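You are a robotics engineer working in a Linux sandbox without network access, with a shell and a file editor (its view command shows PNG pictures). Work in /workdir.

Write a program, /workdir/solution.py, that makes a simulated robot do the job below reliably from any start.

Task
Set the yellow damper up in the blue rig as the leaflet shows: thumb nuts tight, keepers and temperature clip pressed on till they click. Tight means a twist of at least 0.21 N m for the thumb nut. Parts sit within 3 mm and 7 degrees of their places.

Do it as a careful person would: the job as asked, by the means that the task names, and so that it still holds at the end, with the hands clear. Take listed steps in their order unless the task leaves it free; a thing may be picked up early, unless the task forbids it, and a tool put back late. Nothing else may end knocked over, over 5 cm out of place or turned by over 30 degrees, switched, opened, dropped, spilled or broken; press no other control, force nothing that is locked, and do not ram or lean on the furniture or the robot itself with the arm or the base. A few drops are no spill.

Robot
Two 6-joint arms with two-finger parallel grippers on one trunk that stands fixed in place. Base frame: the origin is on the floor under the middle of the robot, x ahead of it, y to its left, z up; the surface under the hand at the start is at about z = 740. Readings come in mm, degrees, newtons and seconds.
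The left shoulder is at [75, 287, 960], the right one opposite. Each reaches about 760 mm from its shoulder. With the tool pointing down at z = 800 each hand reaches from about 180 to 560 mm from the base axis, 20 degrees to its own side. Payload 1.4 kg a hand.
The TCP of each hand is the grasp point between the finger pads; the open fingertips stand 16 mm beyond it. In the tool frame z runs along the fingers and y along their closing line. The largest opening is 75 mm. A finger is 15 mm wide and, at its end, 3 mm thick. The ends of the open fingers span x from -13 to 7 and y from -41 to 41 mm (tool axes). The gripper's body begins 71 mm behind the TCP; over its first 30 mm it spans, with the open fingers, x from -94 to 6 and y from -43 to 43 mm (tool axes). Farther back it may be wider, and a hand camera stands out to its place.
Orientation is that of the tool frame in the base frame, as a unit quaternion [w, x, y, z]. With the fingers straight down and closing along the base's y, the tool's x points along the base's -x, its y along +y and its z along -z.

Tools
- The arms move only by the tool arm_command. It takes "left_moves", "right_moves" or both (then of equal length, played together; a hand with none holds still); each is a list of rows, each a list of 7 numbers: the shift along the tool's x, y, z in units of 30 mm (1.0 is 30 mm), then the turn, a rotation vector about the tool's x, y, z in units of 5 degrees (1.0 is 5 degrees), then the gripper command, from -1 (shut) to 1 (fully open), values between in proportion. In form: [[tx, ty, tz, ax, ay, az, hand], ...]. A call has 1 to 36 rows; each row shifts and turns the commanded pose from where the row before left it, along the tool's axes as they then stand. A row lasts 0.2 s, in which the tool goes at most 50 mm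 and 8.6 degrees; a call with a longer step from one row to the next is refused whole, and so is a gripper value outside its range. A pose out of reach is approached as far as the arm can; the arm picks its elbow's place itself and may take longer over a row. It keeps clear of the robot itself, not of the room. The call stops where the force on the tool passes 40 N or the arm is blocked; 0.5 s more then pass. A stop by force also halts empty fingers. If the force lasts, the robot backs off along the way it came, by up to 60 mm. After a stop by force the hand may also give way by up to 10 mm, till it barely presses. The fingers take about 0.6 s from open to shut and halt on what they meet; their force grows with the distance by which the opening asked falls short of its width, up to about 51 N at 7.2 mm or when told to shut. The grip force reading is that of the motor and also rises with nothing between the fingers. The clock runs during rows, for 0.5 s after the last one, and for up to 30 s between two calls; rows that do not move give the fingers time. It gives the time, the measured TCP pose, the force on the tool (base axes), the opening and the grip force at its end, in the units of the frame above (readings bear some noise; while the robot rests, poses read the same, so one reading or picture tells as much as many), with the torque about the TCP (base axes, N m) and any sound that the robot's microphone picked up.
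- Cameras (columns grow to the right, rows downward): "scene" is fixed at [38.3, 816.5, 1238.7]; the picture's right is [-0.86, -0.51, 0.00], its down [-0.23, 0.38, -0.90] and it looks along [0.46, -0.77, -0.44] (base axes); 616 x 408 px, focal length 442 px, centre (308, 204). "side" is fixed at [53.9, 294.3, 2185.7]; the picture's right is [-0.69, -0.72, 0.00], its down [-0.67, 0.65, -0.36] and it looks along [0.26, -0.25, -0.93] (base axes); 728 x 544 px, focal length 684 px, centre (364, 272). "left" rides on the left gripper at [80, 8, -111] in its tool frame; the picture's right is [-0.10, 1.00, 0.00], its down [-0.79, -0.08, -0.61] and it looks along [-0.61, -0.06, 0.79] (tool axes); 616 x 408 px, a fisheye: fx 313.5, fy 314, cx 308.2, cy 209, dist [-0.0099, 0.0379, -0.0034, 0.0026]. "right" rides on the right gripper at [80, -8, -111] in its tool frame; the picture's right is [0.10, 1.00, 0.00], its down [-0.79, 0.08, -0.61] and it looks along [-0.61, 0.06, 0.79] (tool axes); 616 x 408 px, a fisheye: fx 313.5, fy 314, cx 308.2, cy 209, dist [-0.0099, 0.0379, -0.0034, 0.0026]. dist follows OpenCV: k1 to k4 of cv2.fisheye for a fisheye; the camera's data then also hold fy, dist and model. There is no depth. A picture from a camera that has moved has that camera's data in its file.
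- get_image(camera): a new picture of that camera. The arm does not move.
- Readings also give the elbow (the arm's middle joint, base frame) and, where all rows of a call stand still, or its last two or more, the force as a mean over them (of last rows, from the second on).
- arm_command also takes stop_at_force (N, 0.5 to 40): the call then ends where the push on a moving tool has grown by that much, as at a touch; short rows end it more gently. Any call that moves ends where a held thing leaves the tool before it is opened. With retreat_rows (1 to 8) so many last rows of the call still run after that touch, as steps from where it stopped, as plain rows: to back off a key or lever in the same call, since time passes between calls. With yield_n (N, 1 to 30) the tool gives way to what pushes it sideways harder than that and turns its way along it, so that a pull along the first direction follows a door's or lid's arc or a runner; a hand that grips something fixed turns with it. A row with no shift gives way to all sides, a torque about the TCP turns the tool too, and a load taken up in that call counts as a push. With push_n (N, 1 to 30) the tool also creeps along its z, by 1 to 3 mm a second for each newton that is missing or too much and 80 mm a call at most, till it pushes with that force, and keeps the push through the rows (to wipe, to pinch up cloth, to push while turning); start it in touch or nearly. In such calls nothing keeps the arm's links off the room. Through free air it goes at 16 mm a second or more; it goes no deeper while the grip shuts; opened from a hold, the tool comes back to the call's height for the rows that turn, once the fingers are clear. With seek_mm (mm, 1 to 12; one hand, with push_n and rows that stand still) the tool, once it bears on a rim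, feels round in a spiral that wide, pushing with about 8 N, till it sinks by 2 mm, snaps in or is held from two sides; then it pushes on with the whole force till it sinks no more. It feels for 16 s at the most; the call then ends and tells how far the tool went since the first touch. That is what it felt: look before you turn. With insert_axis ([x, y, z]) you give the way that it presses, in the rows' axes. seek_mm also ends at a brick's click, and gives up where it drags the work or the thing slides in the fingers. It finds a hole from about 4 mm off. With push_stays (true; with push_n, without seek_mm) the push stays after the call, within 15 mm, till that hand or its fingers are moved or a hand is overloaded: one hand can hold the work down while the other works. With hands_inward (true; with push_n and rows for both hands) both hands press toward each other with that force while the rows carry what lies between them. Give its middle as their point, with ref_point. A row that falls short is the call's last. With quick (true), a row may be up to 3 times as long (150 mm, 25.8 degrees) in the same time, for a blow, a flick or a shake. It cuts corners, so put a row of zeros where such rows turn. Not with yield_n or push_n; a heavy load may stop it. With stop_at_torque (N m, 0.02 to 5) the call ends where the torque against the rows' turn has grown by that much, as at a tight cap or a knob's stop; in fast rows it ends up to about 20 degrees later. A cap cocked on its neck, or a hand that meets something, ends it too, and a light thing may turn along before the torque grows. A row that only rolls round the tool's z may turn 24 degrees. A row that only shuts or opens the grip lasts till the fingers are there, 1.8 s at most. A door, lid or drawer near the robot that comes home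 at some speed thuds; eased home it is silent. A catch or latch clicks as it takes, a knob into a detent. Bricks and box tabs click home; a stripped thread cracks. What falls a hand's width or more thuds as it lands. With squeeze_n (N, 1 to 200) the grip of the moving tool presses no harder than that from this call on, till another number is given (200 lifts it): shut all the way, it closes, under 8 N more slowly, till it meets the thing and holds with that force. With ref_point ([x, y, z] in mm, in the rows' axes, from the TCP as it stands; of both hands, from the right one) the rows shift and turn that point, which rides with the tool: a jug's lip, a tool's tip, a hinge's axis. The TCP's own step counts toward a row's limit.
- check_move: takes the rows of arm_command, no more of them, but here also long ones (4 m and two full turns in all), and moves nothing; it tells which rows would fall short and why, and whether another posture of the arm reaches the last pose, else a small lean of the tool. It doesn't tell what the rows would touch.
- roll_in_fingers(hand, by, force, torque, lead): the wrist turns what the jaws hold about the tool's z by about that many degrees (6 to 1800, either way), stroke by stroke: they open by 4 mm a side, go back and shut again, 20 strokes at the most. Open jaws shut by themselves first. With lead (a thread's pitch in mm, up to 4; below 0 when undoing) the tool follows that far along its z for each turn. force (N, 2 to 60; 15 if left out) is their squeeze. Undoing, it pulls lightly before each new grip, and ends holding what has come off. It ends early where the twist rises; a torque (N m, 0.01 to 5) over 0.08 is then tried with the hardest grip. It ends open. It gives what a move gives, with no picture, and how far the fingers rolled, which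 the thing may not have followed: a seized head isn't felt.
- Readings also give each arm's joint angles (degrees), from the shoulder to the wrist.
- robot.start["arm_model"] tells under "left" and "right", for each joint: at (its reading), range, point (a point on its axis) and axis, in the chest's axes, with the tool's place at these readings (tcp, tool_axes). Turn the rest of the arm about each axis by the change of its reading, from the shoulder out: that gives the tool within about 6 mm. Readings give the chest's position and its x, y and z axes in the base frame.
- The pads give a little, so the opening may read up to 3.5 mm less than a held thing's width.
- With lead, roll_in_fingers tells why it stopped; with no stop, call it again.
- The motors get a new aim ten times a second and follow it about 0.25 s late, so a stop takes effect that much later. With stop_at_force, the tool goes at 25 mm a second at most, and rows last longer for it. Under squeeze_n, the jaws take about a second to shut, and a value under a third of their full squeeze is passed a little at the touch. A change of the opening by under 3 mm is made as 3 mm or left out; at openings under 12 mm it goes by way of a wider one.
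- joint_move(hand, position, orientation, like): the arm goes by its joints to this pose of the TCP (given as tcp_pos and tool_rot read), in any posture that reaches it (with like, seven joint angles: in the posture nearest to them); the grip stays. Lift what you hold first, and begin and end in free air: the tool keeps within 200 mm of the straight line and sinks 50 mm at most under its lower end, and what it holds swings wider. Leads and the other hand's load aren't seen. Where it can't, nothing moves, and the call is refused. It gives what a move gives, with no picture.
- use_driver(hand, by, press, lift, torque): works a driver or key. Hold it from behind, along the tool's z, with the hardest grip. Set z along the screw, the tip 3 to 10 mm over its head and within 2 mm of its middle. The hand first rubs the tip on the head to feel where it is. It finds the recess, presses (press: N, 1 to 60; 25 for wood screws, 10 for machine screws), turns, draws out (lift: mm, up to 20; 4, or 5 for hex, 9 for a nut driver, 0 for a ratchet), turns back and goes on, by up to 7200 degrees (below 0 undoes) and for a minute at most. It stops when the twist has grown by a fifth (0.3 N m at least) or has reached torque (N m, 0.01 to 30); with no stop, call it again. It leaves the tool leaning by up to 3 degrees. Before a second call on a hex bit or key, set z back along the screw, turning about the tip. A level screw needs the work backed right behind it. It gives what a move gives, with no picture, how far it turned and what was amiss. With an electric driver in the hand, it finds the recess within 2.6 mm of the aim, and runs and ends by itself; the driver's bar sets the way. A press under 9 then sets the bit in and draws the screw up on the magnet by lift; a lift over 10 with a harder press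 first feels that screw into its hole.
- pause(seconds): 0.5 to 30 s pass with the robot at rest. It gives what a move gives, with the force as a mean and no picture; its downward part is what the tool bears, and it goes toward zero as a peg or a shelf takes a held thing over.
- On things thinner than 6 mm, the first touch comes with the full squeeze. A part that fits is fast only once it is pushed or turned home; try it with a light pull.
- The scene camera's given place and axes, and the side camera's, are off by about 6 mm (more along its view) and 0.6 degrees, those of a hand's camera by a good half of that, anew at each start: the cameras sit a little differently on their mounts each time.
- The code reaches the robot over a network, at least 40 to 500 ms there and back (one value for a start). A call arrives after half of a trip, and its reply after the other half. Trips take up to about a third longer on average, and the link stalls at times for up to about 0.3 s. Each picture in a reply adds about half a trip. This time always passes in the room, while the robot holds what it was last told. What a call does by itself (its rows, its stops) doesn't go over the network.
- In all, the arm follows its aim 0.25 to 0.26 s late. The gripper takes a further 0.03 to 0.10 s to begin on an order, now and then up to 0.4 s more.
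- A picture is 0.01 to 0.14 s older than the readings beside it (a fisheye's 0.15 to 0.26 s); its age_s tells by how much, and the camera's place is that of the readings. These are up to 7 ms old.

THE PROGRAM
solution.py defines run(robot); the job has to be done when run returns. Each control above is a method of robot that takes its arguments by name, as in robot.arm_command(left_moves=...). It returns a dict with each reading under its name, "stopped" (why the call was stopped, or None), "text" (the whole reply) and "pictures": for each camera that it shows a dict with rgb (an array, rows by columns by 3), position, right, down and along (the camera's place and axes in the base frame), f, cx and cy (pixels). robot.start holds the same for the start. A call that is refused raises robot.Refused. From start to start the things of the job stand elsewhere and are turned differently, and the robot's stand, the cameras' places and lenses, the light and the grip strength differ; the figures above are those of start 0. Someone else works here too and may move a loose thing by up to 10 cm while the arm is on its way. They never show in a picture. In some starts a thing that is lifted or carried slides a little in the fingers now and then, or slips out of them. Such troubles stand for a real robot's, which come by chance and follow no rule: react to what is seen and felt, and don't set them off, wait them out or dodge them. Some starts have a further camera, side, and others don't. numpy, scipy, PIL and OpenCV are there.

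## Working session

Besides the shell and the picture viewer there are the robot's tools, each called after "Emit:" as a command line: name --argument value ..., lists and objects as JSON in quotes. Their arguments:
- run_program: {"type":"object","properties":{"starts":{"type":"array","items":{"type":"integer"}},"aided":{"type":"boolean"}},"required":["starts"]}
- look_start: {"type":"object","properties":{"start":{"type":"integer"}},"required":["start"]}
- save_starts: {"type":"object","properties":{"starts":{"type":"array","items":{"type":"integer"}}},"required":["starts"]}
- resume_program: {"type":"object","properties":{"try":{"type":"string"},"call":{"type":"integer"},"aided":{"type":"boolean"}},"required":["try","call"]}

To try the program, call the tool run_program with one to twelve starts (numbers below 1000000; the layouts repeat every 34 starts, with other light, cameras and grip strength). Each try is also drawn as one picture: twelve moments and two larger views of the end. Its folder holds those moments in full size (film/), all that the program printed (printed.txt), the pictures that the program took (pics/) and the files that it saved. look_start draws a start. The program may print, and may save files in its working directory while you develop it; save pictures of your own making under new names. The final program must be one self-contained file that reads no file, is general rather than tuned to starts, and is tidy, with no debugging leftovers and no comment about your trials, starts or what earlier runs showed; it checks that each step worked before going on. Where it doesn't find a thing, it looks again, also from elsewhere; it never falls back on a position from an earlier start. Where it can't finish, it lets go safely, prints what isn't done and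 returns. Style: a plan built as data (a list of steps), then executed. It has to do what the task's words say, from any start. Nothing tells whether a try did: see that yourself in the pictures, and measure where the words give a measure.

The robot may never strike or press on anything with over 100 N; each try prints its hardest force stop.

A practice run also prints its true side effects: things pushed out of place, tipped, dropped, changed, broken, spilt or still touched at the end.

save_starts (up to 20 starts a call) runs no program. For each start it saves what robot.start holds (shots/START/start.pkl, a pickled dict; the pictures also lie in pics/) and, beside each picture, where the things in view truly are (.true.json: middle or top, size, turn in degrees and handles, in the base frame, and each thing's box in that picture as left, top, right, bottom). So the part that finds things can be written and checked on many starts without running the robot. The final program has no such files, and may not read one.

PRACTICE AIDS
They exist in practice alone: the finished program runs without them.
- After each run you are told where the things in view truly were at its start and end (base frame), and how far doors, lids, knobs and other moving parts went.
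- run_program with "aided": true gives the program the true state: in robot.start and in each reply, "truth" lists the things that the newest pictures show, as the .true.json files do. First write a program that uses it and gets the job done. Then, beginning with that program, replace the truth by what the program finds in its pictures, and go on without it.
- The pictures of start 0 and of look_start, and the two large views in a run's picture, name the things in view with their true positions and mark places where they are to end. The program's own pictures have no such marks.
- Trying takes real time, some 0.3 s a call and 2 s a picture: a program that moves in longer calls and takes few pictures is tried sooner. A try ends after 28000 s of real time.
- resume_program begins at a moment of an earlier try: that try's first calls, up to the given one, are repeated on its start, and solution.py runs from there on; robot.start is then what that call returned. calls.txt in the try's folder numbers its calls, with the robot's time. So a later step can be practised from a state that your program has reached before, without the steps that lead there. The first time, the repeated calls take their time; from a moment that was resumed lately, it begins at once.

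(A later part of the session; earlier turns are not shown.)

```bash
cd /workdir && cat src/f_hand.py src/g_calibrate.py
```

```text
# ---------------------------------------------------------------- one hand

FRICTION = np.array([0.45, 1.3, 1.05, 0.75, 0.8, 0.65])  # how far each joint trails its command
PLAY = np.array([0.16, 0.07, 0.04, 0.07, 0.08, 0.07])    # how far each link trails its motor
JERK = np.array([0.05, 0.25, 0.45, 0.05, 0.05, 0.05])    # the least that each joint moves by
MOST_ROWS = 36


class Hand:
    """An arm with its gripper and camera. Poses are true ones, as far as they are calibrated;
    joint angles are as the motors read them."""

    def __init__(self, robot, name):
        self.robot, self.name, self.side = robot, name, SIDES[name]
        self.base, self.offsets, self.sag = frame(), np.zeros(6), np.zeros(6)
        self.joints = self.links = self.wood = None
        self.take_readings(robot.start)
        camera = given_camera_pose(robot.start["pictures"][name])
        self.given_mount = inverse(forward(self.side, self.joints)) @ camera
        self.mount = self.given_mount
        self.aim, self.aim_is_known, self.drag = self.joints, False, np.zeros(6)
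        self.load, self.touching = np.zeros(6), False
        self.opening = FULL_OPENING

    def take_readings(self, reply):
        self.take_joints(np.delete(reply[self.name + "_joint angles"], 2), np.zeros(3), reply[self.name + "_tcp_pos"])
        self.force = np.array(reply[self.name + "_ft_force"], float)
        self.torque = np.array(reply[self.name + "_wrist_torque"], float)
        self.width = reply[self.name + "_grip_width"]
        self.reply = reply

    def take_joints(self, joints, point, place):
        """Takes rough joint angles, refined by where a point of the tool is read to be."""
        miss = place - apply(forward(self.side, joints), point)
        self.joints = joints + np.linalg.pinv(jacobian(self.side, joints, point)[:3]) @ miss
        self.links = np.clip(self.joints if self.links is None else self.links, self.joints - PLAY, self.joints + PLAY)

    def pose_at(self, links):
        return self.base @ forward(self.side, links + self.offsets + self.sag * gravity_torques(self.side, links))

    def joints_for(self, poses):
        joints = backward(self.side, inverse(self.base) @ poses) - self.offsets
        return joints - self.sag * gravity_torques(self.side, joints)

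    @property
    def pose(self):
        return self.pose_at(self.links)

    def look(self):
        picture = self.robot.get_image(camera=self.name)["pictures"][self.name]
        joints = backward(self.side, given_camera_pose(picture) @ inverse(self.given_mount))
        self.take_joints(joints, self.given_mount[:3, 3], picture["position"])
        view = View(picture, self.pose @ self.mount)
        view.hand, view.links = self, self.links
        self.hide_fingers(view)
        return view

    def hide_fingers(self, view):
        view.free[4:-4, 4:-4] = 1
        for piece in finger_pieces(self.width):
            view.blank_out(apply(view.pose @ inverse(self.mount), piece), 2)

    def fix_aim(self):
        """Gives an absolute command, so that the relative rows start from a known one."""
        if not self.aim_is_known:
            pose = forward(self.side, self.joints)
            x, y, z, w = Rotation.from_matrix(pose[:3, :3]).as_quat()
            self.aim, self.drag = self.joints, np.zeros(6)
            self.take_readings(self.robot.joint_move(
                hand=self.name, position=pose[:3, 3].tolist(), orientation=[w, x, y, z],
                like=np.insert(self.joints, 2, 0).tolist()))
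            self.aim_is_known = True

    def command(self, aims, hold=0, **options):
        """Plays commanded joint angles, one set a row. Returns why it stopped early, or None."""
        poses, rows = forward(self.side, np.vstack([self.aim, *aims] + [aims[-1]] * hold)), []
        for start, end in zip(poses, poses[1:]):
            step = difference(inverse(start) @ end, frame())
            count = int(max(norm(step[:3]) / 48, norm(step[3:]) / 8.3)) + 1
            for done in range(count):
                shift = turn(step[3:], -done / count) @ step[:3]
                rows.append(np.r_[shift / count / 30, step[3:] / count / 5, 2 * self.opening / FULL_OPENING - 1].tolist())
        for first in range(0, len(rows), MOST_ROWS):
            moves = {self.name + "_moves": rows[first:first + MOST_ROWS]}
            self.take_readings(self.robot.arm_command(**moves, **options))
            if self.reply["stopped"]:
                self.aim, self.aim_is_known, self.drag = self.joints, False, np.zeros(6)
                return self.reply["stopped"]
        self.aim = aims[-1]
        return None

    def follow(self, path, hold=0, touching=False, **options):
        """Moves through joint angles, one set a row, leading each joint by its friction and load.
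        touching: the hand may end up bearing on something."""
        if not self.touching:
            self.load = np.clip(self.aim - self.joints - self.drag * FRICTION, -2 * FRICTION, 2 * FRICTION)
        self.touching, aims = touching, []
        for previous, joints in zip([self.joints, *path], path):
            self.drag = np.clip(self.drag + 6 * (joints - previous) / FRICTION, -1, 1)
            aims.append(np.clip(joints + self.load + self.drag * FRICTION, LOWEST + 1, HIGHEST - 1))
        return self.command(aims, hold, **options)

    def swing(self, joints, hold=0):
        """Goes to joint angles, all joints in step."""
        return self.follow(paced(self.side, [self.joints, joints]), hold)

    def slide(self, pose, stride=4.0, hold=0, **options):
        """Goes straight to a pose, stride mm a row."""
        start = self.pose
        step = difference(pose, start)
        count = int(max(norm(step[:3]), 2 * norm(step[3:])) / stride) + 1
        path = self.joints_for(np.array([nudged(start, step * done / count) for done in range(count + 1)]))
        return self.follow(path[1:] + self.joints - path[0], hold, **options)

    def set_grip(self, opening, hold=0, **options):
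        self.opening = opening
        return self.command([self.aim], hold, **options)

    def home_in(self, pose, point, tolerance=(0.4, 0.4, 1.0), tries=6):
        """Brings a point of the tool to where it is at pose, the last bit by the joints that move finely."""
        weights = 1 / np.r_[tolerance, 1.5, 1.5, 0.8]
        for _ in range(tries):
            miss = weights * difference(pose @ frame(point), self.pose @ frame(point))
            if np.abs(miss).max() < 1:
                return True
            slopes = weights[:, None] * jacobian(self.side, self.joints, point)
            choices = []
            for moving in np.array([(1, *pair, 1, 1, 1) for pair in itertools.product((0, 1), repeat=2)]):
                step = np.linalg.solve((slopes * moving).T @ (slopes * moving) + np.eye(6), (slopes * moving).T @ miss)
                choices.append((norm(miss - slopes @ step) ** 2 + norm(slopes * JERK * moving).sum() ** 2 / 8, step))
            step = min(choices, key=lambda choice: choice[0])[1]
            step = np.where(np.abs(step) > 0.03, step, 0)
            slack_taken = np.sign(step) * PLAY - (self.joints - self.links) * (step != 0)
            self.follow([self.joints + step + slack_taken], 1)
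        return False


def paced(side, corners, stride=28.0, twist=5.0):
    """Joint angles along a line of corners, evenly spaced for the tool, slower at both ends."""
    path = np.vstack([np.linspace(start, end, 4, endpoint=False) for start, end in zip(corners, corners[1:])] + [corners[-1]])
    poses = forward(side, path)
    steps = np.array([difference(*pair) for pair in zip(poses[1:], poses)])
    rows = np.r_[0, np.cumsum(np.maximum(norm(steps[:, :3]) / stride, norm(steps[:, 3:]) / twist) + 1e-9)]
    pace = np.r_[0.3, 0.7, np.ones(max(int(np.ceil(rows[-1])) - 1, 0)), 0.7, 0.3]
    return np.stack([np.interp(np.cumsum(pace) / pace.sum() * rows[-1], rows, joint) for joint in path.T], -1)


# ---------------------------------------------------------------- calibration on the rig

# Heading (outward from straight ahead), distance from the shoulder, height, yaw, pitch.
LOOKOUTS = [(30, 240, 940, -50, 15), (5, 240, 885, 10, -22), (-30, 410, 895, -20, -5),
            (-30, 430, 900, -80, -15), (-20, 590, 890, -20, 40), (20, 520, 900, -50, 25),
            (10, 500, 950, -10, 20), (25, 440, 960, 30, 10), (25, 430, 895, 60, -5),
            (10, 400, 890, 70, -25), (-35, 450, 920, 80, -5), (-40, 320, 890, 90, 40),
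            (10, 290, 950, 50, 10)]
PARKING = (65, 280, 960, 0, 0)


def lookout(side, outward, distance, height, yaw, pitch):
    place = shoulder(side) * (1, 1, 0) + turn(Z, side * outward) @ X * distance + Z * height
    return frame(place, pointing(side * (outward + yaw), pitch))


def calibrate_mount(hand, views):
    """Places the camera on the hand by where it shows the open fingers."""
    view = copy.copy(views[0])
    view.rgb = np.mean([other.rgb for other in views], 0).astype(np.uint8)
    view.pose, view.free = hand.given_mount, np.ones_like(view.free)
    fingers = finger_outlines()
    pixels = view.project(fingers.points)
    normals = (view.project(fingers.points + 0.1 * fingers.tangents) - pixels)[:, ::-1] * (1, -1)
    middles = view.project(np.sign(fingers.points) * (0, 39, 0) - 8 * Z)
    normals *= 2 * np.sign(dot(pixels - middles, normals)) / norm(normals)[:, None]
    shifts = np.mgrid[-30:31, -30:31].reshape(2, -1, 1).transpose(1, 2, 0)
    light = view.rgb.max(2).astype(np.float32)
    contrast = sample(light, pixels + normals + shifts) - sample(light, pixels - normals + shifts)
    best = shifts[np.tanh(contrast / 30).mean(1).argmax(), 0]
    view.pose = shifted(view.pose, -view.pose[:3, :2] @ (best * 140 / view.focal))
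    fit = fit_edges([view], [(fingers, frame())], np.zeros(3), (4, 4, 4, 0, 0, 0), reaches=(8, 4, 2, 2))
    hand.mount = shifted(view.pose, -fit.step[:3])
    for other in views:
        other.pose = hand.pose_at(other.links) @ hand.mount
        hand.hide_fingers(other)


def plate_outline(view):
    """The picture's blue and wood pixels, and rays to where the two meet."""
    tones = cv2.GaussianBlur(view.rgb, (0, 0), 1) @ TONES
    yellow = tones[..., 2] / (tones[..., 0] + 20)
    blue = cv2.morphologyEx((yellow < -0.35) * view.free, cv2.MORPH_OPEN, np.ones((5, 5)))
    wood = cv2.morphologyEx((yellow > 0.12) * view.free, cv2.MORPH_OPEN, np.ones((5, 5)))
    rim = (blue > cv2.erode(blue, None)) & (cv2.dilate(wood, np.ones((11, 11))) > 0)
    return blue, view.rays(np.argwhere(rim)[::5, ::-1])


def rough_rig_pose(views, blues):
    cell = 10.0
    grid = np.stack(np.meshgrid(np.arange(150, 900, cell), np.arange(-700, 700, cell), TABLE, indexing="ij"), -1)
    pixels = [view.project(grid[:, :, 0]) for view in views]
    seen = sum(sample(view.free, at).astype(float) for view, at in zip(views, pixels))
    share = sum(sample(blue, at).astype(float) for blue, at in zip(blues, pixels)) / (seen + 1)
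    score = ndimage.uniform_filter(share, np.round(np.ptp(PLATE, axis=1) / cell).astype(int))
    x, y, _ = grid[np.unravel_index(score.argmax(), score.shape)][0]
    return flat(x - PLATE[0].mean(), y - PLATE[1].mean(), TABLE)


def calibrate(hands, views):
    """Fits the arms' errors to views of the rig, and makes the rig's frame the world's.
    Returns how many views showed the rig clearly."""
    for hand in hands:
        calibrate_mount(hand, [view for view in views if view.hand is hand])
    blues, outlines = zip(*map(plate_outline, views))
    rough = rough_rig_pose(views, blues)
    mounts = [hand.mount for hand in hands]
    mean = np.array([[0, 0, 0, 0, 0, 0], [0, 0.04, 0.02, 0.5, 0.7, 0.6],
                     [0, 0, 0, 0, 0, 0], [0, 0, 0, 0, -0.8, 0]])
    spread = np.array([[2, 2, 2, 2, 2, 2], [0, 0.03, 0.06, 0.15, 0.25, 0],
                       [0.5, 0.3, 0.5, 0.4, 0.4, 0.4], [1.2, 1.2, 1.0, 0.15, 0.25, 0]])

    def adopt(unknowns):
        for hand, mount, scaled in zip(hands, mounts, unknowns[3:].reshape(-1, *mean.shape)):
            hand.offsets, hand.sag, mount_step, base_step = mean + spread * scaled
            hand.mount = nudged(mount, mount_step, np.zeros(3))
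            zeroed = frame((460, 300 * hand.side, 850), pointing())  # where the readings are truest
            hand.base = frame(rotation=turn(base_step[3:], 1.0))
            error = hand.pose_at(backward(hand.side, zeroed))[:3, 3] - zeroed[:3, 3]
            hand.base = shifted(hand.base, base_step[:3] - error)
            own = [view for view in views if view.hand is hand]
            for view, pose in zip(own, hand.pose_at(np.array([view.links for view in own]))):
                view.pose = pose @ hand.mount
        return rough @ flat(50 * unknowns[0], 50 * unknowns[1], 0, 5 * unknowns[2])

    def outline_misses(unknowns, scale):
        back = inverse(adopt(unknowns))
        points = apply(back, np.vstack([on_level(view.pose[:3, 3], rays @ view.pose[:3, :3].T, TABLE + 9)
                                        for view, rays in zip(views, outlines)]))[:, :2]
        miss = np.maximum(PLATE[:, 0] - points, points - PLATE[:, 1]).max(1) / scale
        return np.r_[0.5 * miss / np.sqrt(1 + miss ** 2), unknowns]

    def edge_misses(unknowns, sightings):
        rig = adopt(unknowns)
        misses = [weight @ difference(seen @ inverse(view.pose) @ rig @ pivot, found @ pivot)
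                  for view, seen, found, pivot, weight in sightings]
        return np.concatenate([miss / (1 + miss @ miss / 25) ** 0.25 for miss in misses] + [unknowns])

    unknowns = np.zeros(3 + len(hands) * mean.size)
    for scale in (40, 12, 4):
        unknowns = least_squares(outline_misses, unknowns, args=(scale,), max_nfev=12).x
    for reaches in ((6, 3, 2), (3, 2)):
        rig, sightings = adopt(unknowns), []
        for view in views:
            eye = view.pose[:3, 3]
            fit = fit_edges([view], [(RIG, rig)], eye, (4, 4, 4, 1, 1, 1), reaches=reaches)
            if fit.count > 60 and fit.support > 0.35:
                found = nudged(rig, fit.step, eye)
                floor = np.diag([0.4, 0.4, 0.4, 0.08, 0.08, 0.08]) ** 2
                covariance = np.linalg.inv(fit.information + 1e-4 * np.eye(6)) + floor
                sightings.append((view, view.pose, found, inverse(found) @ frame(eye),
                                  np.linalg.cholesky(np.linalg.inv(covariance)).T))
        unknowns = least_squares(edge_misses, unknowns, args=(sightings,), max_nfev=12).x
    note('calibrated', len(sightings), float(np.sum(edge_misses(unknowns, sightings) ** 2)), unknowns)
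    back = inverse(adopt(unknowns))
    for hand in hands:
        hand.base = back @ hand.base
    for view in views:
        view.pose = back @ view.pose
    return len(sightings)
```

```bash
cd /workdir && cat src/h_find.py src/i_plan.py src/j_steps.py
```

```text
# ---------------------------------------------------------------- finding things on the table

# Redness and yellowness of each colour, and their spreads, with the wood scaled to WOOD.
WOOD = np.array([200, 170, 135], np.float32)
COLOURS = {"wood": (0.18, 0.29, 0.07, 0.075), "grey": (-0.01, -0.07, 0.08, 0.10),
           "teal": (-0.40, -0.32, 0.13, 0.13), "red": (0.78, 0.52, 0.2, 0.2),
           "yellow": (0.18, 0.62, 0.10, 0.16), "purple": (0.17, -0.55, 0.12, 0.15),
           "green": (-0.55, 0.18, 0.22, 0.2), "blue": (-0.45, -0.95, 0.2, 0.22)}
TOP = np.array([[-285.0, 260.0], [-580.0, 580.0]])  # the part of the table where things can be
BEHIND_LEAFLET = Shape().box((0, 300), (-225, 225), (0, 30))
CELL = 2.0


def cells(area, z, cell=CELL):
    return np.stack(np.meshgrid(np.arange(*area[0], cell), np.arange(*area[1], cell), z, indexing="ij"), -1)[:, :, 0]


def wood_colour(views):
    points = cells(TOP - ((0, 120), (0, 0)), 0.0, 20).reshape(-1, 3)
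    points = points[RIG.distance(points) > 20]
    near = [points[view.sees(points) & (norm(points - view.pose[:3, 3]) < 450)] for view in views]
    return np.median(np.vstack([sample(view.rgb, view.project(own)[None])[0]
                                for view, own in zip(views, near) if len(own)]), 0).astype(np.float32)


def sort_colours(view):
    """For each pixel the index of its colour."""
    if view.labels is None:
        red, green, blue = cv2.split(cv2.GaussianBlur(view.rgb, (0, 0), 0.7) * (WOOD / view.hand.wood))
        light = (red + green + blue) / 3 + 4
        redness, yellowness = (red - green) / light, ((red + green) / 2 - blue) / light
        view.labels = np.argmin([((redness - r) / dr) ** 2 + ((yellowness - y) / dy) ** 2 + np.float32(2 * np.log(dr * dy))
                                 for r, y, dr, dy in COLOURS.values()], 0).astype(np.uint8)
    return view.labels


class ColourMap:
    """The share of each colour that the views show at the cells of one level over the table."""

    def __init__(self, views, area, z):
        self.points = cells(area, z)
        votes = np.zeros((len(COLOURS),) + self.points.shape[:2], np.float32)
        rows, columns = np.indices(votes.shape[1:])
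        for view in views:
            pixels, toward = view.project(self.points), view.pose[:3, 3] - self.points
            weight = (300 ** 2 * toward[..., 2] / norm(toward) ** 3) ** 2 * sample(view.free, pixels, cv2.INTER_NEAREST)
            votes[sample(sort_colours(view), pixels, cv2.INTER_NEAREST), rows, columns] += weight
        self.shares = dict(zip(COLOURS, votes / (votes.sum(0) + 1e-3)))
        self.open = np.ones(votes.shape[1:], np.float32)

    def blank(self, shape, pose, margin):
        """Rules out the cells on and about a body that is known."""
        near = norm(self.points[..., :2] - pose[:2, 3]) < shape.reach + margin
        local = apply(inverse(pose), self.points[near])
        gaps = np.min([shape.distance(local + lift * pose[2, :3]) for lift in (-8, 0, 8)], 0)
        self.open[near] *= gaps > margin

    def matches(self, kind, rest, count):
        """The likeliest poses of a kind, as (score, pose), the best first."""
        share = sum(self.shares[colour] for colour in kind.colours) * self.open
        corners = apply(rest, kind.shape.points)[:, :2]
        centred = shifted(rest, -np.r_[corners.min(0) + corners.max(0), 0] / 2)
        half = CELL * np.ceil(norm(np.ptp(corners, axis=0)) / 2 / CELL + 5)
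        gaps = kind.shape.distance(apply(inverse(centred), cells([(-half, half + 1)] * 2, self.points[0, 0, 2])))
        core, halo = gaps < 0, (gaps > 2) & (gaps < 9)
        template = (core / core.sum() - halo / halo.sum()).astype(np.float32)
        period = 360 / kind.symmetry if rest is UPRIGHT else 360
        yaws = np.linspace(0, period, int(period / min(15, 500 / half)), endpoint=False)
        scores = np.array([cv2.filter2D(share, -1, cv2.warpAffine(
            template, cv2.getRotationMatrix2D((half / CELL,) * 2, yaw, 1), template.shape),
            borderType=cv2.BORDER_CONSTANT) for yaw in yaws])
        found = []
        while len(found) < count and scores.max() > 0.25:
            index, row, column = np.unravel_index(scores.argmax(), scores.shape)
            found.append((scores.max(), flat(*self.points[row, column, :2], 0, yaws[index]) @ centred))
            alike = np.abs(wrap(yaws - yaws[index], period)) < 45
            scores[alike, max(row - 8, 0):row + 9, max(column - 8, 0):column + 9] = 0
        return found


def closest_views(views, thing, count=4):
    points = apply(thing.pose, thing.kind.shape.points[::4])
    merits = [view.sees(points).mean() / np.mean(norm(points - view.pose[:3, 3])) for view in views]
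    return [views[index] for index in np.argsort(merits)[::-1][:count] if merits[index] > 0]


def settle(views, thing, others=(), reaches=(8, 4, 2, 2), spread=6.0):
    """Fits a thing that lies on a level top to the views; returns the fit."""
    spin = 0 if thing.kind.symmetry == ROUND and tilt_of(thing.pose) % 180 < 1 else 60 * spread / thing.kind.shape.reach
    fit = fit_edges(views, [thing.body], thing.pose[:3, 3], (spread, spread, 0, 0, 0, spin), others, reaches)
    thing.pose = nudged(thing.pose, fit.step)
    return fit


def find_things(views, wanted, known, area=TOP):
    """Finds things of the wanted kinds (one entry for each thing) that lie on the table beside the known ones."""
    maps = {level: ColourMap(views, area, level) for level in {kind.level for kind in wanted}}
    found, missing = [], list(wanted)

    def rule_out(shape, pose):
        for colour_map in maps.values():
            colour_map.blank(BEHIND_LEAFLET if shape is LEAFLET.shape else shape, pose, 0 if shape is RIG else 3)

    others = [(RIG, frame())] + [thing.body for thing in known]
    for body in others:
        rule_out(*body)
    for least_support in (0.45, 0.38, 0.3):
        for kind in list(dict.fromkeys(missing)):
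            candidates = []
            for rest in kind.rests:
                for score, pose in maps[kind.level].matches(kind, rest, missing.count(kind) + 4):
                    thing = Thing(kind, pose)
                    support = settle(closest_views(views, thing), thing, others).support
                    if support > least_support and score > 0.35:
                        candidates.append((support * np.sqrt(score), thing))
            for _, thing in sorted(candidates, key=lambda candidate: -candidate[0]):
                if kind in missing and not any(thing.overlaps(other) for other in found):
                    found.append(thing), missing.remove(kind), others.append(thing.body)
                    rule_out(*thing.body)
    return found


# ---------------------------------------------------------------- planning grasps and routes

FINGER_END = np.array([-1.0, 0.0, 9.5])  # the middle of the fingers' ends
GAP = 5.0                                # between an open finger and its part
FIELD = np.array([[-420, 420], [-760, 760]])
REGRASP_COST = 12.0


@functools.cache
def skin_of(shape, spacing):
    return shape.skin(spacing).astype(np.float32)


class Terrain:
    """How high things stand over each square millimetre of the table."""

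    def __init__(self, bodies):
        self.heights = np.zeros(np.ptp(FIELD, axis=1), np.float32)
        for shape, pose in bodies:
            points = apply(pose, skin_of(shape, 0.9 if shape is not LEAFLET.shape else 2.5))
            np.maximum.at(self.heights, self.index(points), points[:, 2])
        self.grown = {}

    def index(self, points):
        return tuple(np.clip(points[..., axis] - low + 0.5, 0, high - low - 1).astype(np.int32)
                     for axis, (low, high) in enumerate(FIELD))

    def within(self, radius):
        """The greatest height within a radius of each cell."""
        if radius not in self.grown:
            span = np.arange(-int(radius), int(radius) + 1)
            disc = np.hypot(span, span[:, None]) <= radius if radius < 15 else np.ones((len(span),) * 2)
            self.grown[radius] = cv2.dilate(self.heights, disc.astype(np.uint8))
        return self.grown[radius]

    def headroom(self, points, radius):
        """How far sets of points (..., n, 3) are above everything within a radius."""
        return (points[..., 2] - self.within(radius)[self.index(points)]).min(-1)

    def free_spots(self, room, count):
        """Places spread over the near part of the table that have that much room about them."""
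        spots = cells([(-240, 60), (-440, 441)], 0.0, 20).reshape(-1, 3)
        rooms = cv2.distanceTransform((self.heights < 1).astype(np.uint8), cv2.DIST_L2, 5)[self.index(spots)]
        merits, chosen = np.where(rooms > room, np.minimum(rooms, room + 30) - np.abs(spots[:, 1]) / 8, -np.inf), []
        while len(chosen) < count and np.isfinite(merits.max()):
            chosen.append(spots[merits.argmax()])
            merits[norm(spots - chosen[-1]) < 75] = -np.inf
        return chosen


def arm_room(hand, joints, terrain):
    """How far the wrist and forearm stay from everything on the table."""
    elbow, cuff, wrist = np.moveaxis(apply(hand.base, skeleton(hand.side, joints + hand.offsets)[1][..., 2:5, :]), -2, 0)
    spine = np.stack([wrist, cuff, 0.7 * cuff + 0.3 * elbow, 0.4 * cuff + 0.6 * elbow], -2)
    return terrain.headroom(spine, 50) - 50


def finger_points(widths, gap=GAP):
    """Points (..., n, 3) that bound the fingers between shut on these widths and open."""
    half = np.asarray(widths)[..., None, None] / 2 * Y
    finger = np.concatenate([INNER_FACE + half, OUTER_FACE + half + gap * Y], -2)
    return np.concatenate([finger, finger * (1, -1, 1)], -2)


def carried(poses, points):
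    return points @ np.swapaxes(poses[..., :3, :3], -1, -2) + poses[..., None, :3, 3]


@dataclass
class Grasps:
    poses: np.ndarray  # of the tool in the part's frame: (symmetric copies, grasps, 4, 4)
    widths: np.ndarray
    costs: np.ndarray


@functools.cache
def grasps_of(kind):
    poses, widths, costs = [], [], []
    for (point, axis, width, cost), swing in itertools.product(kind.holds, np.arange(0, 360, 7.5)):
        along = turn(axis, swing) @ np.cross(axis, np.cross(axis, Z))
        along /= norm(along)
        pose = frame(point, np.c_[np.cross(axis, along), axis, along]) @ frame(-FINGER_END)
        if min(rest[2, :3] @ along for rest in kind.rests) < -0.35:
            hand = np.vstack([finger_points(width + 2 * GAP, 0), HOUSING])
            if kind.shape.distance(apply(pose, hand)).min() > 3:
                poses.append(pose), widths.append(width), costs.append(cost)
    copies = np.array([flat(0, 0, 0, yaw) for yaw in np.arange(0, 360, 360 / kind.symmetry)])
    return Grasps(copies[:, None] @ np.array(poses), np.array(widths), np.array(costs))


def grasp_costs(hand, grasps, pose, terrain, lift):
    """What each grasp costs on a part at a pose: infinite where the hand can't get there and lift it."""
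    tools = pose @ grasps.poses
    costs = np.full(tools.shape[:2], np.inf)
    chosen = np.nonzero((tools[..., 2, 2] < -0.36) & (np.abs(tools[..., 2, 1]) < 0.45))
    tools = tools[chosen]
    joints = hand.joints_for(tools)
    room = np.minimum(slack(joints), slack(hand.joints_for(tools + (frame(lift * Z) - frame()))) + 2)
    room = np.minimum(room, trunk_gap(forward(hand.side, joints)) / 2 - 1)
    keep = room > 3
    keep[keep] = (terrain.headroom(carried(tools[keep], HOUSING), 11) > 3) & (arm_room(hand, joints[keep], terrain) > 5)
    tools, joints, room, chosen = tools[keep], joints[keep], room[keep], tuple(index[keep] for index in chosen)
    fingers = carried(tools.astype(np.float32), finger_points(grasps.widths[chosen[1]]).astype(np.float32))
    pitch = np.degrees(np.arcsin(tools[:, 2, 0]))
    cost = 40 / (room - 1) + ((pitch + 12) / 25) ** 2 + (joints[:, 5] / 100) ** 2
    cost += 3 * (terrain.headroom(carried(tools, HOUSING), 18) < 8)
    for radius, penalty in ((0, np.inf), (1.5, 6), (3, 3), (5, 1.5), (8, 0.5)):
        cost += np.where(terrain.headroom(fingers, radius) > 1.2, 0, penalty)
    costs[chosen] = cost
    return costs


@dataclass
class Transfer:
    hand: Hand
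    grasp: np.ndarray   # the tool's pose in the part's frame
    width: float
    target: np.ndarray  # the part's pose when it is let go
    final: bool
    cost: float


def plan_transfer(hands, thing, step, terrain, shunned=()):
    """The first move of the cheapest way to bring a thing to its goal, by way of the table if need be.
    shunned: (hand, tool pose) of grasps that have failed."""
    kind, grasps = thing.kind, grasps_of(thing.kind)

    def costs_at(pose, lift=15):
        return np.array([grasp_costs(hand, grasps, pose, terrain, lift) for hand in hands])

    start, targets = costs_at(thing.pose), [step.goal]
    for hand, tool in shunned:
        alike = np.einsum("sgij,ij->sg", (thing.pose @ grasps.poses)[..., :3, :3], tool[:3, :3]) > 2.9
        start[hands.index(hand)] += 6 * alike
    ends = [costs_at(shifted(step.goal, step.drop * Z), step.entry - step.seat[2] - step.drop + 8)]
    onward = np.zeros(1)
    if (start.min(1) + ends[0].min(1) + grasps.costs).min() > REGRASP_COST + 6:
        skin = skin_of(kind.shape, 4.0)
        for spot in [thing.pose[:3, 3] * (1, 1, 0)] + terrain.free_spots(min(kind.shape.reach, 25) + 10, 8):
            for rest in kind.rests:
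                period = 360 / kind.symmetry if rest is UPRIGHT else 360
                for yaw in np.arange(0, period, 15):
                    pose = flat(*spot, yaw) @ rest
                    points = apply(pose, skin)
                    if terrain.within(8)[terrain.index(points)].max() < 1 and points[:, 0].min() > TOP[0, 0] + 15:
                        targets.append(pose), ends.append(costs_at(pose))
        best = np.array([end.min(1) for end in ends])
        onward = np.r_[0, np.full(len(targets) - 1, np.inf)]
        for _ in range(3):
            by_grasp = (best + onward[:, None, None]).min(0) + grasps.costs
            onward[1:] = REGRASP_COST + (best[1:] + by_grasp).min((1, 2))
    totals = np.array([end.min(1) for end in ends]) + onward[:, None, None] + start.min(1) + grasps.costs
    target, hand, grasp = np.unravel_index(totals.argmin(), totals.shape)
    if not np.isfinite(totals.min()):
        return None
    first, last = (grasps.poses[costs[hand, :, grasp].argmin(), grasp] for costs in (start, ends[target]))
    return Transfer(hands[hand], first, grasps.widths[grasp], targets[target] @ last @ inverse(first), target == 0, totals.min())


def route(hand, end, points, terrain):
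    """Joint angles that take the hand from where it is to a pose, lifting points (tool frame) over everything."""
    blend = np.r_[np.zeros(4), np.linspace(0, 1, 25), np.ones(4)]
    start, goal = hand.joints_for(hand.pose), hand.joints_for(end)
    poses = hand.pose_at(start + blend[:, None] * (goal - start))
    rooms = np.minimum(terrain.headroom(carried(poses, points), 22), arm_room(hand, hand.joints_for(poses), terrain))
    lifts = np.maximum(18 - rooms, 0)
    ramps = np.clip(np.minimum(np.arange(len(blend)), np.arange(len(blend))[::-1]) / 4, 0, 1)
    poses[:, 2, 3] += ramps * np.max(lifts - 400 * np.abs(blend - blend[:, None]), 1)
    path = np.clip(hand.joints_for(poses), LOWEST + (3, 3, 10, 3, 3, 3), HIGHEST - 3)
    return paced(hand.side, [hand.joints, *path[1:-1], goal])


def viewpoints(hand, point, terrain, distance=170.0):
    """Tool poses from which the hand's camera has a point in the clear part of its picture."""
    sight = hand.mount[:3, :3] @ turn(X, 17) @ Z
    tools = np.array([frame(point, pointing(heading(hand.side, apply(inverse(hand.base), point)) + yaw, pitch))
                      for yaw in range(-105, 106, 15) for pitch in range(-30, 51, 10)])
    tools = tools @ frame(-hand.mount[:3, 3] - distance * sight)
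    joints = hand.joints_for(tools)
    clear = terrain.headroom(carried(tools, np.vstack([finger_points(FULL_OPENING, 0), HOUSING])), 22) > 12
    clear &= arm_room(hand, joints, terrain) > 15
    eyes = (tools @ hand.mount)[:, :3, 3]
    lines = point + np.linspace(0.25, 1, 40)[:, None] * (eyes[:, None] - point)
    return tools[clear & (terrain.headroom(lines, 3) > 0) & (slack(joints) > 5) & (trunk_gap(forward(hand.side, joints)) > 12)]


# ---------------------------------------------------------------- the plan

@dataclass(frozen=True, eq=False)
class Step:
    label: str
    kind: Kind
    seat: tuple        # where the part's origin ends on the rig
    entry: float       # the origin's height at which the part meets its pins
    base: Kind = None  # the part that carries it, if the rig itself doesn't
    drop: float = 0.0  # how far over its seat it may be let go
    finish: str = "rest"

    @property
    def goal(self):
        return flat(*self.seat)


PINS = ((LOAD_CELL, (0, 147)), (CROSSHEAD, (0, -103)))
STUDS = (("left", (-66, 92)), ("right", (-66, -108)))
STEPS = [
    Step("load cell on its pad", LOAD_CELL, (0, 147, 20), 42),
    Step("crosshead on the carriage", CROSSHEAD, (0, -103, 20), 42),
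    *(Step(f"spacer on the {base.name} pin", SPACER, (*pin, 40), 91, base, 2) for base, pin in PINS),
    Step("damper on both pins", DAMPER, (0, 22, 44), 83),
    *(Step(f"bush in the eye on the {base.name} pin", BUSH, (*pin, 52.3), 91, base, 6) for base, pin in PINS),
    *(Step(f"washer on the {base.name} pin", WASHER, (*pin, 79.3), 91, base, 3) for base, pin in PINS),
    *(Step(f"thumb nut tight on the {base.name} pin", NUT, (*pin, 82.3), 91, base, 0, "screw") for base, pin in PINS),
    Step("sensor on its studs", SENSOR, (-66, -8, 28), 45.5),
    *(Step(f"keeper on the {name} stud", KEEPER, (*stud, 39), 50.5, None, 0, "click") for name, stud in STUDS),
    Step("temperature clip on the green band", CLIP, (0, 87, 54), 72, DAMPER, 0, "click"),
    Step("saddle on its posts", SADDLE, (0, 27, 80), 101.5),
    Step("first weight on the saddle", WEIGHT, (0, 27, 92), 125, SADDLE),
    Step("second weight on the saddle", WEIGHT, (0, 27, 106), 125, SADDLE),
]
TO_FIND = [LEAFLET, DAMPER, STAND, SENSOR, SADDLE, LOAD_CELL, CROSSHEAD, WEIGHT, WEIGHT, CLIP,
           NUT, NUT, SPACER, SPACER, BUSH, BUSH, KEEPER, KEEPER]
```

```bash
cd /workdir && cat src/k_bench.py; echo ------; cat dev.py; echo ------; cat ex.py; echo -----; cat solution.py; echo ----; cat vw.py; echo ---; cat sh.py; echo ---; cat off.py; echo ---; cat d3.py; cat ed.py
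```

```text
# ---------------------------------------------------------------- the work at the bench

class Setback(Exception):
    """A move didn't come off; the step may be tried again."""


def note(*words):
    pass


@dataclass
class Grip:
    hand: Hand
    thing: Thing
    taken: np.ndarray  # the thing's pose in the tool frame when the fingers shut
    width: float

    def __post_init__(self):
        self.held = self.taken

    @property
    def pose(self):
        return self.hand.pose @ self.held

    def tool_for(self, pose):
        return pose @ inverse(self.held)


HOPS = [(0, 0), (-2.5, 0), (2.5, 0), (0, 2.5), (0, -2.5), (0, 0), (-5, 0), (5, 0)]  # outward, sideways


class Bench:
    def __init__(self, robot):
        self.hands = [Hand(robot, name) for name in SIDES]
        self.loose, self.placed = [], []
        self.working = None

    def bodies(self, without=None):
        return [(RIG, frame())] + [thing.body for thing in self.loose + self.placed if thing is not without]

    def park(self, hand):
        hand.swing(backward(hand.side, lookout(hand.side, *PARKING)))

    def survey(self):
        views = []
        for hand in self.hands:
            hand.fix_aim()
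            self.park(hand)
        for hand in self.hands:
            for place in LOOKOUTS:
                hand.swing(backward(hand.side, lookout(hand.side, *place)), 3)
                views.append(hand.look())
            self.park(hand)
        calibrate(self.hands, views)
        for hand in self.hands:
            hand.wood = wood_colour([view for view in views if view.hand is hand])
        self.loose = find_things(views, TO_FIND, [])
        for stand in [thing for thing in self.loose if thing.kind is STAND]:
            self.loose += [Thing(WASHER, stand.pose @ flat(0, y, 19)) for y in (-30, 30)]
        return views

    def travel(self, hand, pose, grip=None):
        """Goes over everything to a pose, with what the hand holds."""
        if self.working not in (None, hand):
            other, self.working = self.working, None
            self.travel(other, other.pose_at(backward(other.side, lookout(other.side, *PARKING))))
        self.working = hand
        points = [finger_points(hand.opening, 0), HOUSING]
        if grip:
            points.append(apply(grip.held, skin_of(grip.thing.kind.shape, 8.0)))
        hand.fix_aim()
        if hand.follow(route(hand, pose, np.vstack(points), Terrain(self.bodies(grip and grip.thing))), 1):
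            raise Setback("the arm was stopped on its way")

    def pick(self, thing, transfer):
        hand = transfer.hand
        hand.opening = min(transfer.width + 2 * GAP, FULL_OPENING)
        self.travel(hand, shifted(thing.pose @ transfer.grasp, 30 * Z))
        view = hand.look()
        fit = settle([view], thing, self.bodies(thing), (14, 8, 4, 2, 2), 4)
        note("pick look", view, [thing.body], fit)
        if fit.support < 0.3:
            raise Setback("it isn't where it was")
        tool = thing.pose @ transfer.grasp
        for lift, tolerance in ((14, (1.2, 1.2, 4)), (0, (1.2, 1.2, 1.3))):
            hand.slide(shifted(tool, lift * Z))
            hand.home_in(shifted(tool, lift * Z), FINGER_END, tolerance)
        hand.set_grip(0)
        note("shut", hand.width, transfer.width, difference(hand.pose @ frame(FINGER_END), tool @ frame(FINGER_END)))
        if abs(hand.width + 1 - transfer.width) > 3.5:
            raise Setback("the fingers didn't shut on it")
        held = inverse(hand.pose) @ thing.pose
        held[1, 3] -= (held @ transfer.grasp @ frame(FINGER_END))[1, 3]
        grip = Grip(hand, thing, held, hand.width)
        hand.slide(shifted(hand.pose, 30 * Z), 6)
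        return grip

    def sight_rig(self, view, about, hiding=()):
        """How the rig is seen to be shifted from where the arm's readings have it."""
        fit = fit_edges([view], [(RIG, frame())], about, (2, 2, 1.5, 0.3, 0.3, 0.3),
                        self.bodies()[1:] + list(hiding), (8, 4, 2, 2))
        note("rig", view, [(RIG, nudged(frame(), fit.step, about))], fit)
        return nudged(frame(), fit.step, about)

    def sight_held(self, view, grip):
        """Finds how the thing sits in the fingers."""
        tool, shape = grip.hand.pose, grip.thing.kind.shape
        about, axes = apply(tool, FINGER_END), np.kron(np.eye(2), tool[:3, :3]) * (1.2, 0.5, 1.2, 0.7, 2.0, 0.7)
        fit = fit_edges([view], [(shape, tool @ grip.taken)], about, axes @ axes.T, reaches=(10, 5, 3, 2))
        grip.held = inverse(tool) @ nudged(tool @ grip.taken, fit.step, about)
        note("held", view, [(shape, grip.pose)], fit)

    def sight_goal(self, grip, step, target):
        """From one picture: where the held thing has to go, as the arm's readings have it."""
        view, held = grip.hand.look(), (grip.thing.kind.shape, grip.pose)
        grip.thing.pose = grip.pose
        self.sight_held(view, grip)
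        rig = self.sight_rig(view, target[:3, 3])
        if step.base:
            base = next(thing for thing in self.placed if thing.kind is step.base)
            seat = next(other.goal for other in STEPS if other.kind is step.base)
            others = [(shape, rig @ pose) for shape, pose in self.bodies(base) if shape is not held[0] or norm(pose - held[1]).max() > 1] + [held]
            about = apply(rig, target[:3, 3])
            fit = fit_edges([view], [(base.kind.shape, rig @ base.pose)], about, (1, 0.6, 0, 0, 0, 1), others[1:], (4, 2, 2))
            base.pose = inverse(rig) @ nudged(rig @ base.pose, fit.step, about)
            note("base", view, [(base.kind.shape, rig @ base.pose)], fit)
            target = shifted(target, (apply(base.pose @ inverse(seat), target[:3, 3]) - target[:3, 3]) * (1, 1, 0))
        return rig @ target

    def hover(self, grip, pose, tolerance):
        grip.hand.slide(grip.tool_for(pose))
        grip.hand.home_in(grip.tool_for(pose), grip.held[:3, 3], tolerance)

    def thread_on(self, grip, step, target):
        """Starts a held thing on its pins. Returns its goal, as the arm's readings have it."""
        hand, lift = grip.hand, step.entry - step.seat[2]
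        self.travel(hand, grip.tool_for(shifted(target, (lift + 14) * Z)), grip)
        self.hover(grip, shifted(self.sight_goal(grip, step, target), (lift + 6) * Z), (1, 1, 3))
        for hop in HOPS:
            goal = self.sight_goal(grip, step, target)
            away = heading(hand.side, apply(inverse(hand.base), goal[:3, 3]))
            goal = shifted(goal, turn(Z, away) @ (*hop, 0))
            self.hover(grip, shifted(goal, (lift + 3.5) * Z), (0.6, 0.6, 2))
            before = difference(grip.pose, goal)
            hand.slide(grip.tool_for(shifted(goal, (lift - 9) * Z)), 2, 2, touching=True)
            note("probe", hop, before[:3] - lift * Z, difference(grip.pose, goal)[:3] - lift * Z, hand.force)
            if grip.pose[2, 3] < goal[2, 3] + lift - 3:
                return shifted(goal, (grip.pose - goal)[:3, 3] * (1, 1, 0))
            hand.slide(grip.tool_for(shifted(goal, (lift + 7) * Z)))
        raise Setback("it wouldn't go on")

    def let_go(self, grip):
        hand = grip.hand
        hand.slide(hand.pose, touching=True)
        grip.thing.pose = grip.pose
        hand.set_grip(min(grip.width + 2 * GAP + 1, FULL_OPENING), 2)
        hand.slide(shifted(hand.pose, 30 * Z), 6)


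------
import sys;sys.path.insert(0,'/workdir')
import sol
from sol import *
import pickle,time,os,re
np.set_printoptions(suppress=True,precision=2,linewidth=200)
KINDS={k.name:k for k in vars(sol).values() if isinstance(k,Kind)}
TRUE={'load cell':'load cell','crosshead':'crosshead block','damper':'test damper','spacer':'eye spacer','bush':'eye bush','washer':'eye washer','weight':'load weight','sensor':'stroke sensor','saddle':'load saddle','thumb nut':'thumb nut','keeper':'sensor keeper'}
class Spy:
    def __init__(s,robot,n=0): s.r=robot;s.n=n;s.start=robot.start;s.Refused=robot.Refused;s.truth=None;s.t=robot.start.get('time_s',0);s.f=open('calls.log','a')
    def __getattr__(s,k):
        def call(**kw):
            r=getattr(s.r,k)(**kw);s.n+=1;s.truth=r.get('truth',s.truth);s.t=r.get('time_s',s.t)
            h='left' if 'left_moves' in kw or kw.get('hand')=='left' else 'right'
            if k!='get_image':
                t=r['text'];ex=[l for l in t.split('\n') if not re.match(r'(left|right)[_ ]|time_s|chest',l)]
                s.f.write('%d %s %.1f %s %s F%s T%s w%s %s %s\n'%(s.n,k,s.t,h,r.get(h+'_tcp_pos'),r.get(h+'_ft_force'),r.get(h+'_wrist_torque'),r.get(h+'_grip_width'),{a:(len(b) if 'moves' in a else b) for a,b in kw.items() if a not in('position','orientation','like','hand')},' | '.join(ex)[:600]));s.f.flush()
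            return r
        return call
class G: spy=None;k=0;last=None;f=None;views=[]
def say(*a):
    if G.f is None: G.f=open('log.txt','a')
    print('[%d %.0f]'%(G.spy.n,G.spy.t),*[('%.2f'%x if isinstance(x,float) else x) for x in a],file=G.f,flush=True)
def note(*a):
    if len(a)>1 and isinstance(a[1],View):
        v,bodies,fit=a[1:4]
        if G.last is None or G.last[0] is not v:
            G.k+=1;G.last=(v,cv2.resize(v.rgb[...,::-1].copy(),None,fx=2,fy=2,interpolation=cv2.INTER_CUBIC))
            os.makedirs('o',exist_ok=True)
        im=G.last[1];col=(255,0,255) if a[0]!='rig' else (0,255,0)
        for u in v.project(v.visible_edges(bodies)[0]): cv2.circle(im,tuple(((u+.5)*32-8).astype(int)),12,col,-1,cv2.LINE_AA,4)
        cv2.imwrite('o/%04d.jpg'%G.spy.n,im)
        names={id(k.shape):k.name for k in KINDS.values()}
        with open('views.pkl','ab') as f: pickle.dump(dict(n=G.spy.n,tag=a[0],png=cv2.imencode('.png',v.rgb)[1],free=cv2.imencode('.png',v.free)[1],pose=v.pose,focal=v.focal,centre=v.centre,lens=v.lens,tool=v.pose@inverse(v.hand.mount),hand=v.hand.name,wood=v.hand.wood,bodies=[(names.get(id(s),'rig'),p) for s,p in bodies],truth=G.spy.truth,support=fit.support),f)
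        say(a[0],'step',fit.step,'sup',fit.support,'n',fit.count,*a[4:])
    else: say(*a)
sol.note=note
def dump(b,name):
    hs=[{k:v for k,v in vars(h).items() if k!='robot'} for h in b.hands]
    ex={k:v for k,v in vars(b).items() if k not in('hands','loose','placed','working','views')}
    pickle.dump((G.spy.n,hs,[[(t.kind.name,t.pose) for t in L] for L in (b.loose,b.placed)],b.working and b.working.name),open(name+'.pkl','wb'));say('checkpoint',name)
def restore(robot,path):
    n,hs,L,w=pickle.load(open(path,'rb'));G.spy=Spy(robot,n);b=Bench.__new__(Bench);b.hands=[]
    for d in hs:
        h=Hand.__new__(Hand);vars(h).update(d);h.robot=G.spy;b.hands.append(h)
    b.loose,b.placed=[[Thing(KINDS[k],p) for k,p in l] for l in L];b.working=next((h for h in b.hands if h.name==w),None)
    return b
def fresh(robot):
    G.spy=Spy(robot);return Bench(G.spy)
def tr(kind):
    return [(t['centre'],t['yaw'],t['tilt'],t['foot_top_z']) for t in G.spy.truth or [] if t['name']==TRUE.get(kind.name) or 'clip' in t['name'] and kind is CLIP]
------
from dev import *
def fetch(b,i):
    step=STEPS[i];hs=b.hands
    while True:
        th=max([t for t in b.loose if t.kind is step.kind],key=lambda t:t.pose[1,3])
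        T=plan_transfer(hs,th,step,Terrain(b.bodies(th)));h=T.hand;tl=th.pose@T.grasp
        say('==',step.label,h.name,T.cost,T.width,T.final,'pitch',-np.degrees(np.arcsin(tl[2,0])),'at',apply(T.grasp,FINGER_END))
        g=b.pick(th,T)
        if T.final: return g,T
        b.travel(h,g.tool_for(shifted(T.target,20*Z)),g)
        b.sight_held(h.look(),g);h.slide(g.tool_for(shifted(T.target,-2*Z)),4,1,touching=True)
        b.let_go(g);th.pose=T.target
def done(b,i,g,T):
    th=g.thing;h=g.hand;b.let_go(g)
    th.pose=T.target;b.loose.remove(th);b.placed.append(th)
    v=h.look();f=fit_edges([v],[th.body],th.pose[:3,3],(2,2,8,1,1,2),b.bodies(th));note('after',v,[(th.kind.shape,nudged(th.pose,f.step))],f,tr(th.kind))
    dump(b,'c%d'%(i+1))
def simple(b,i):
    g,T=fetch(b,i);goal=b.thread_on(g,STEPS[i],T.target);h=g.hand
    h.slide(g.tool_for(shifted(goal,-2*Z)),4,1,touching=True);say('down',difference(g.pose,goal),h.force)
    done(b,i,g,T)
_cmd=Hand.command
def cmd(s,aims,hold=0,**o):
    r=_cmd(s,aims,hold,**o)
    if not r and 'push_n' not in o:
        with open('rec.pkl','ab') as f: pickle.dump((G.spy.n,s.side,s.aim,s.joints,s.force,s.torque,s.drag),f)
    return r
Hand.command=cmd
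-----
import sys; sys.path.insert(0,'/workdir')
from ex import *
def run(robot):
    b=fresh(robot);b.survey();dump(b,'c0')
    for i in range(9): simple(b,i)
----
from off import *
KINDS={k.name:k for k in vars(sol).values() if isinstance(k,Kind)}
TRUE={'load cell':'load cell','crosshead':'crosshead block','damper':'test damper','spacer':'eye spacer','bush':'eye bush','washer':'eye washer','weight':'load weight','sensor':'stroke sensor','saddle':'load saddle','thumb nut':'thumb nut','keeper':'sensor keeper'}
MID={'load cell':(0,31,35.5),'crosshead':(0,-12.5,35.5),'damper':(0,0,18),'spacer':(0,0,6),'bush':(0,0,13.5),'washer':(0,0,1.5),'weight':(0,0,7),'sensor':(0,0,8),'saddle':(0,0,22.5),'thumb nut':(0,0,8),'keeper':(0,0,7.5)}
class H: pass
def records(d):
    f=open(glob.glob('runs/'+d)[0]+'/views.pkl','rb');R=[]
    try:
        while 1: R.append(pickle.load(f))
    except EOFError: pass
    return R
def view(r):
    v=View.__new__(View);v.rgb=cv2.imdecode(r['png'],1);v.free=cv2.imdecode(r['free'],0)
    for k in('pose','focal','centre','lens'): setattr(v,k,r[k])
    v.hand=H();v.hand.wood=r['wood'];v.labels=None;v.links=None;v.tool=r['tool'];v.n=r['n'];return v
def err(name,p,T,o):
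    c=apply(p,MID[name])+(*o,740);ts=[t for t in T if t['name']==TRUE[name]]
    if not ts: return None
    t=min(ts,key=lambda t:norm(c-t['centre']));return np.r_[c-t['centre'],wrap(yaw_of(p)-t['yaw']-90,360/KINDS[name].symmetry)*(KINDS[name].symmetry<5),tilt_of(p),t['tilt']]
if __name__=='__main__':
    o=eval(sys.argv[2]);rig=frame()
    for r in records(sys.argv[1]):
        name,p=r['bodies'][0]
        if r['tag']=='rig': rig=p;continue
        if r['tag'] in('held','base'): p=inverse(rig)@p
        if name in MID and r['truth']: print(r['n'],r['tag'],name,err(name,p,r['truth'],o),'sup %.2f'%r['support'],'eye',(r['pose'][:3,3]-p[:3,3]).round())
---
# sh.py run n1,n2,... [cols] [scale] : sheet of overlays
import sys,cv2,numpy as np,glob
d=glob.glob('runs/'+sys.argv[1])[0];ns=sys.argv[2].split(',');cols=int(sys.argv[3]) if sys.argv[3:] else 2;k=float(sys.argv[4]) if sys.argv[4:] else .6
ims=[]
for n in ns:
    im=cv2.imread('%s/o/%04d.jpg'%(d,int(n)))
    if sys.argv[5:]:
        x0,y0,x1,y1=map(int,sys.argv[5].split(','));im=im[y0:y1,x0:x1]
    im=cv2.resize(im,None,fx=k,fy=k,interpolation=cv2.INTER_AREA);cv2.putText(im,n,(5,18),0,.6,(0,255,255),2);ims.append(im)
while len(ims)%cols: ims.append(ims[0]*0)
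cv2.imwrite('v/a.png',np.vstack([np.hstack(ims[i:i+cols]) for i in range(0,len(ims),cols)]))
---
from sol import *
import pickle,time,glob,json,sys
np.set_printoptions(suppress=True,precision=2,linewidth=200)
import sol
sol.note=lambda *a: print(*a[:3])
class Fake:
    def __init__(s,start): s.start=start
    def get_image(s,camera): return {'pictures':{camera:s.next}}
def load(d):
    st,out=pickle.load(open(d+'/survey.pkl','rb'))
    rb=Fake(st);hands={n:Hand(rb,n) for n in SIDES};views=[]
    for o in out:
        if len(views)%13==0: hands[o[0]].links=backward(SIDES[o[0]],lookout(SIDES[o[0]],*PARKING))
        rb.next=o[4];views.append(hands[o[0]].look())
    return st,list(hands.values()),views,out
def truth(s):
    T={}
    for f in glob.glob(f'shots/{s%34}/pics/*.true.json'):
        for t in json.load(open(f))['things']: T[(t['name'],tuple(t['centre']))]=t
    return list(T.values())
def draw(v,bodies,k=2,col=(0,255,0),others=(),im=None):
    if im is None: im=cv2.resize(v.rgb[...,::-1].copy(),None,fx=k,fy=k,interpolation=cv2.INTER_CUBIC)
    P,_=v.visible_edges(bodies,others)
    for u in v.project(P): cv2.circle(im,tuple(((u+.5)*k*16-8).astype(int)),10,col,-1,cv2.LINE_AA,4)
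    return im
def grid(ims,cols,out='v/a.png'):
    ims=list(ims)
    while len(ims)%cols: ims.append(ims[0]*0)
    cv2.imwrite(out,np.vstack([np.hstack(ims[i:i+cols]) for i in range(0,len(ims),cols)]))
KIND={'load cell':'load cell','crosshead block':'crosshead','test damper':'damper','eye spacer':'spacer','eye bush':'bush','eye washer':'washer','load weight':'weight','stroke sensor':'sensor','load saddle':'saddle','thumb nut':'nut','sensor keeper':'keeper'}
ORIGIN={'load cell':(0,-31,0),'crosshead':(0,12.5,0)}
def loadcal(d):
    import os
    st,hands,views,out=load(d);f=d+'/cal2.pkl'
    if not os.path.exists(f):
        calibrate(hands,views);pickle.dump([(h.base,h.offsets,h.sag,h.mount) for h in hands],open(f,'wb'))
    for h,c in zip(hands,pickle.load(open(f,'rb'))): h.base,h.offsets,h.sag,h.mount=c
    for v in views: v.pose=v.hand.pose_at(v.links)@v.hand.mount;v.hand.hide_fingers(v)
    return hands,views
def true_poses(s,origin):
    out=[]
    for t in truth(s):
        k=KIND[t['name']];c=t['centre']
        out.append((k,flat(c[0]-origin[0],c[1]-origin[1],t['foot_top_z'][0]-740,t['yaw']+90)@frame(ORIGIN.get(k,(0,0,0)))))
    return out
def origin_of(s,hands,views):
    import os
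    O=pickle.load(open('v/origins.pkl','rb')) if os.path.exists('v/origins.pkl') else {}
    if s%34 in O: return O[s%34]
    o=-np.mean([h.base[:2,3] for h in hands],0)
    o=-np.mean([apply(h.base,shoulder(h.side))[:2]-shoulder(h.side)[:2] for h in hands],0)
    S=Shape(1.5).cylinder((0,0),25,(0,14),'top foot sides').circle((0,0,14),5)
    S2=Shape(1.5).cylinder((0,0),15,(0,12),'top foot sides').circle((0,0,12),5)
    for it in range(2):
        e=[]
        for k,p in true_poses(s,o):
            if k in('weight','spacer'):
                vs=sorted([v for v in views if v.sees(p[None,:3,3])[0]],key=lambda v:norm(v.pose[:3,3]-p[:3,3]))[:4]
                f=fit_edges(vs,[(S if k=='weight' else S2,p)],p[:3,3],(8,8,0,0,0,0),reaches=(14,8,4,2));e.append(f.step[:2])
        o=o-np.median(e,0)
    print('origin',s,o,'scatter',np.array(e).ravel())
    O[s%34]=o;pickle.dump(O,open('v/origins.pkl','wb'));return o
def best_views(views,P,n=4):
    return sorted([v for v in views if v.sees(P).mean()>.8],key=lambda v:norm(v.pose[:3,3]-P.mean(0)))[:n]
---
from off import *
WANT=[LEAFLET,DAMPER,STAND,SENSOR,SADDLE,LOAD_CELL,CROSSHEAD,WEIGHT,WEIGHT,CLIP,NUT,NUT,SPACER,SPACER,BUSH,BUSH,KEEPER,KEEPER]
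NAME={'thumb nut':'nut'}
out={}
for d in sorted(glob.glob('runs/008*')):
    s=int(d.split('start')[1]);hands,views=loadcal(d);T=true_poses(s,origin_of(s,0,0))
    for h in hands: h.wood=wood_colour([v for v in views if v.hand is h])
    t=time.time();things=find_things(views,WANT,[]);print('start',s,len(things),time.time()-t,end=' ')
    for th in things:
        kind=th.kind;tr=[difference(th.pose,p) for k,p in T if k==NAME.get(kind.name,kind.name)]
        if tr and kind is not KEEPER:
            e=min(tr,key=lambda e:norm(e[:2]))
            if norm(e[:2])>2 or abs(wrap(e[5],360/kind.symmetry))>8: print(kind.name,e,end=' ')
    print();out[s]=[(x.kind.name,x.pose) for x in things]
pickle.dump(out,open('v/found.pkl','wb'))
def sub(f,a,b):
    f='/workdir/src/'+f if '/' not in f else f
    s=open(f).read();assert s.count(a)>=1,(f,a);open(f,'w').write(s.replace(a,b))
def between(f,a,b,new):
    f='/workdir/src/'+f
    s=open(f).read();i=s.index(a);j=s.index(b,i) if b else len(s);open(f,'w').write(s[:i]+new+s[j:])
```

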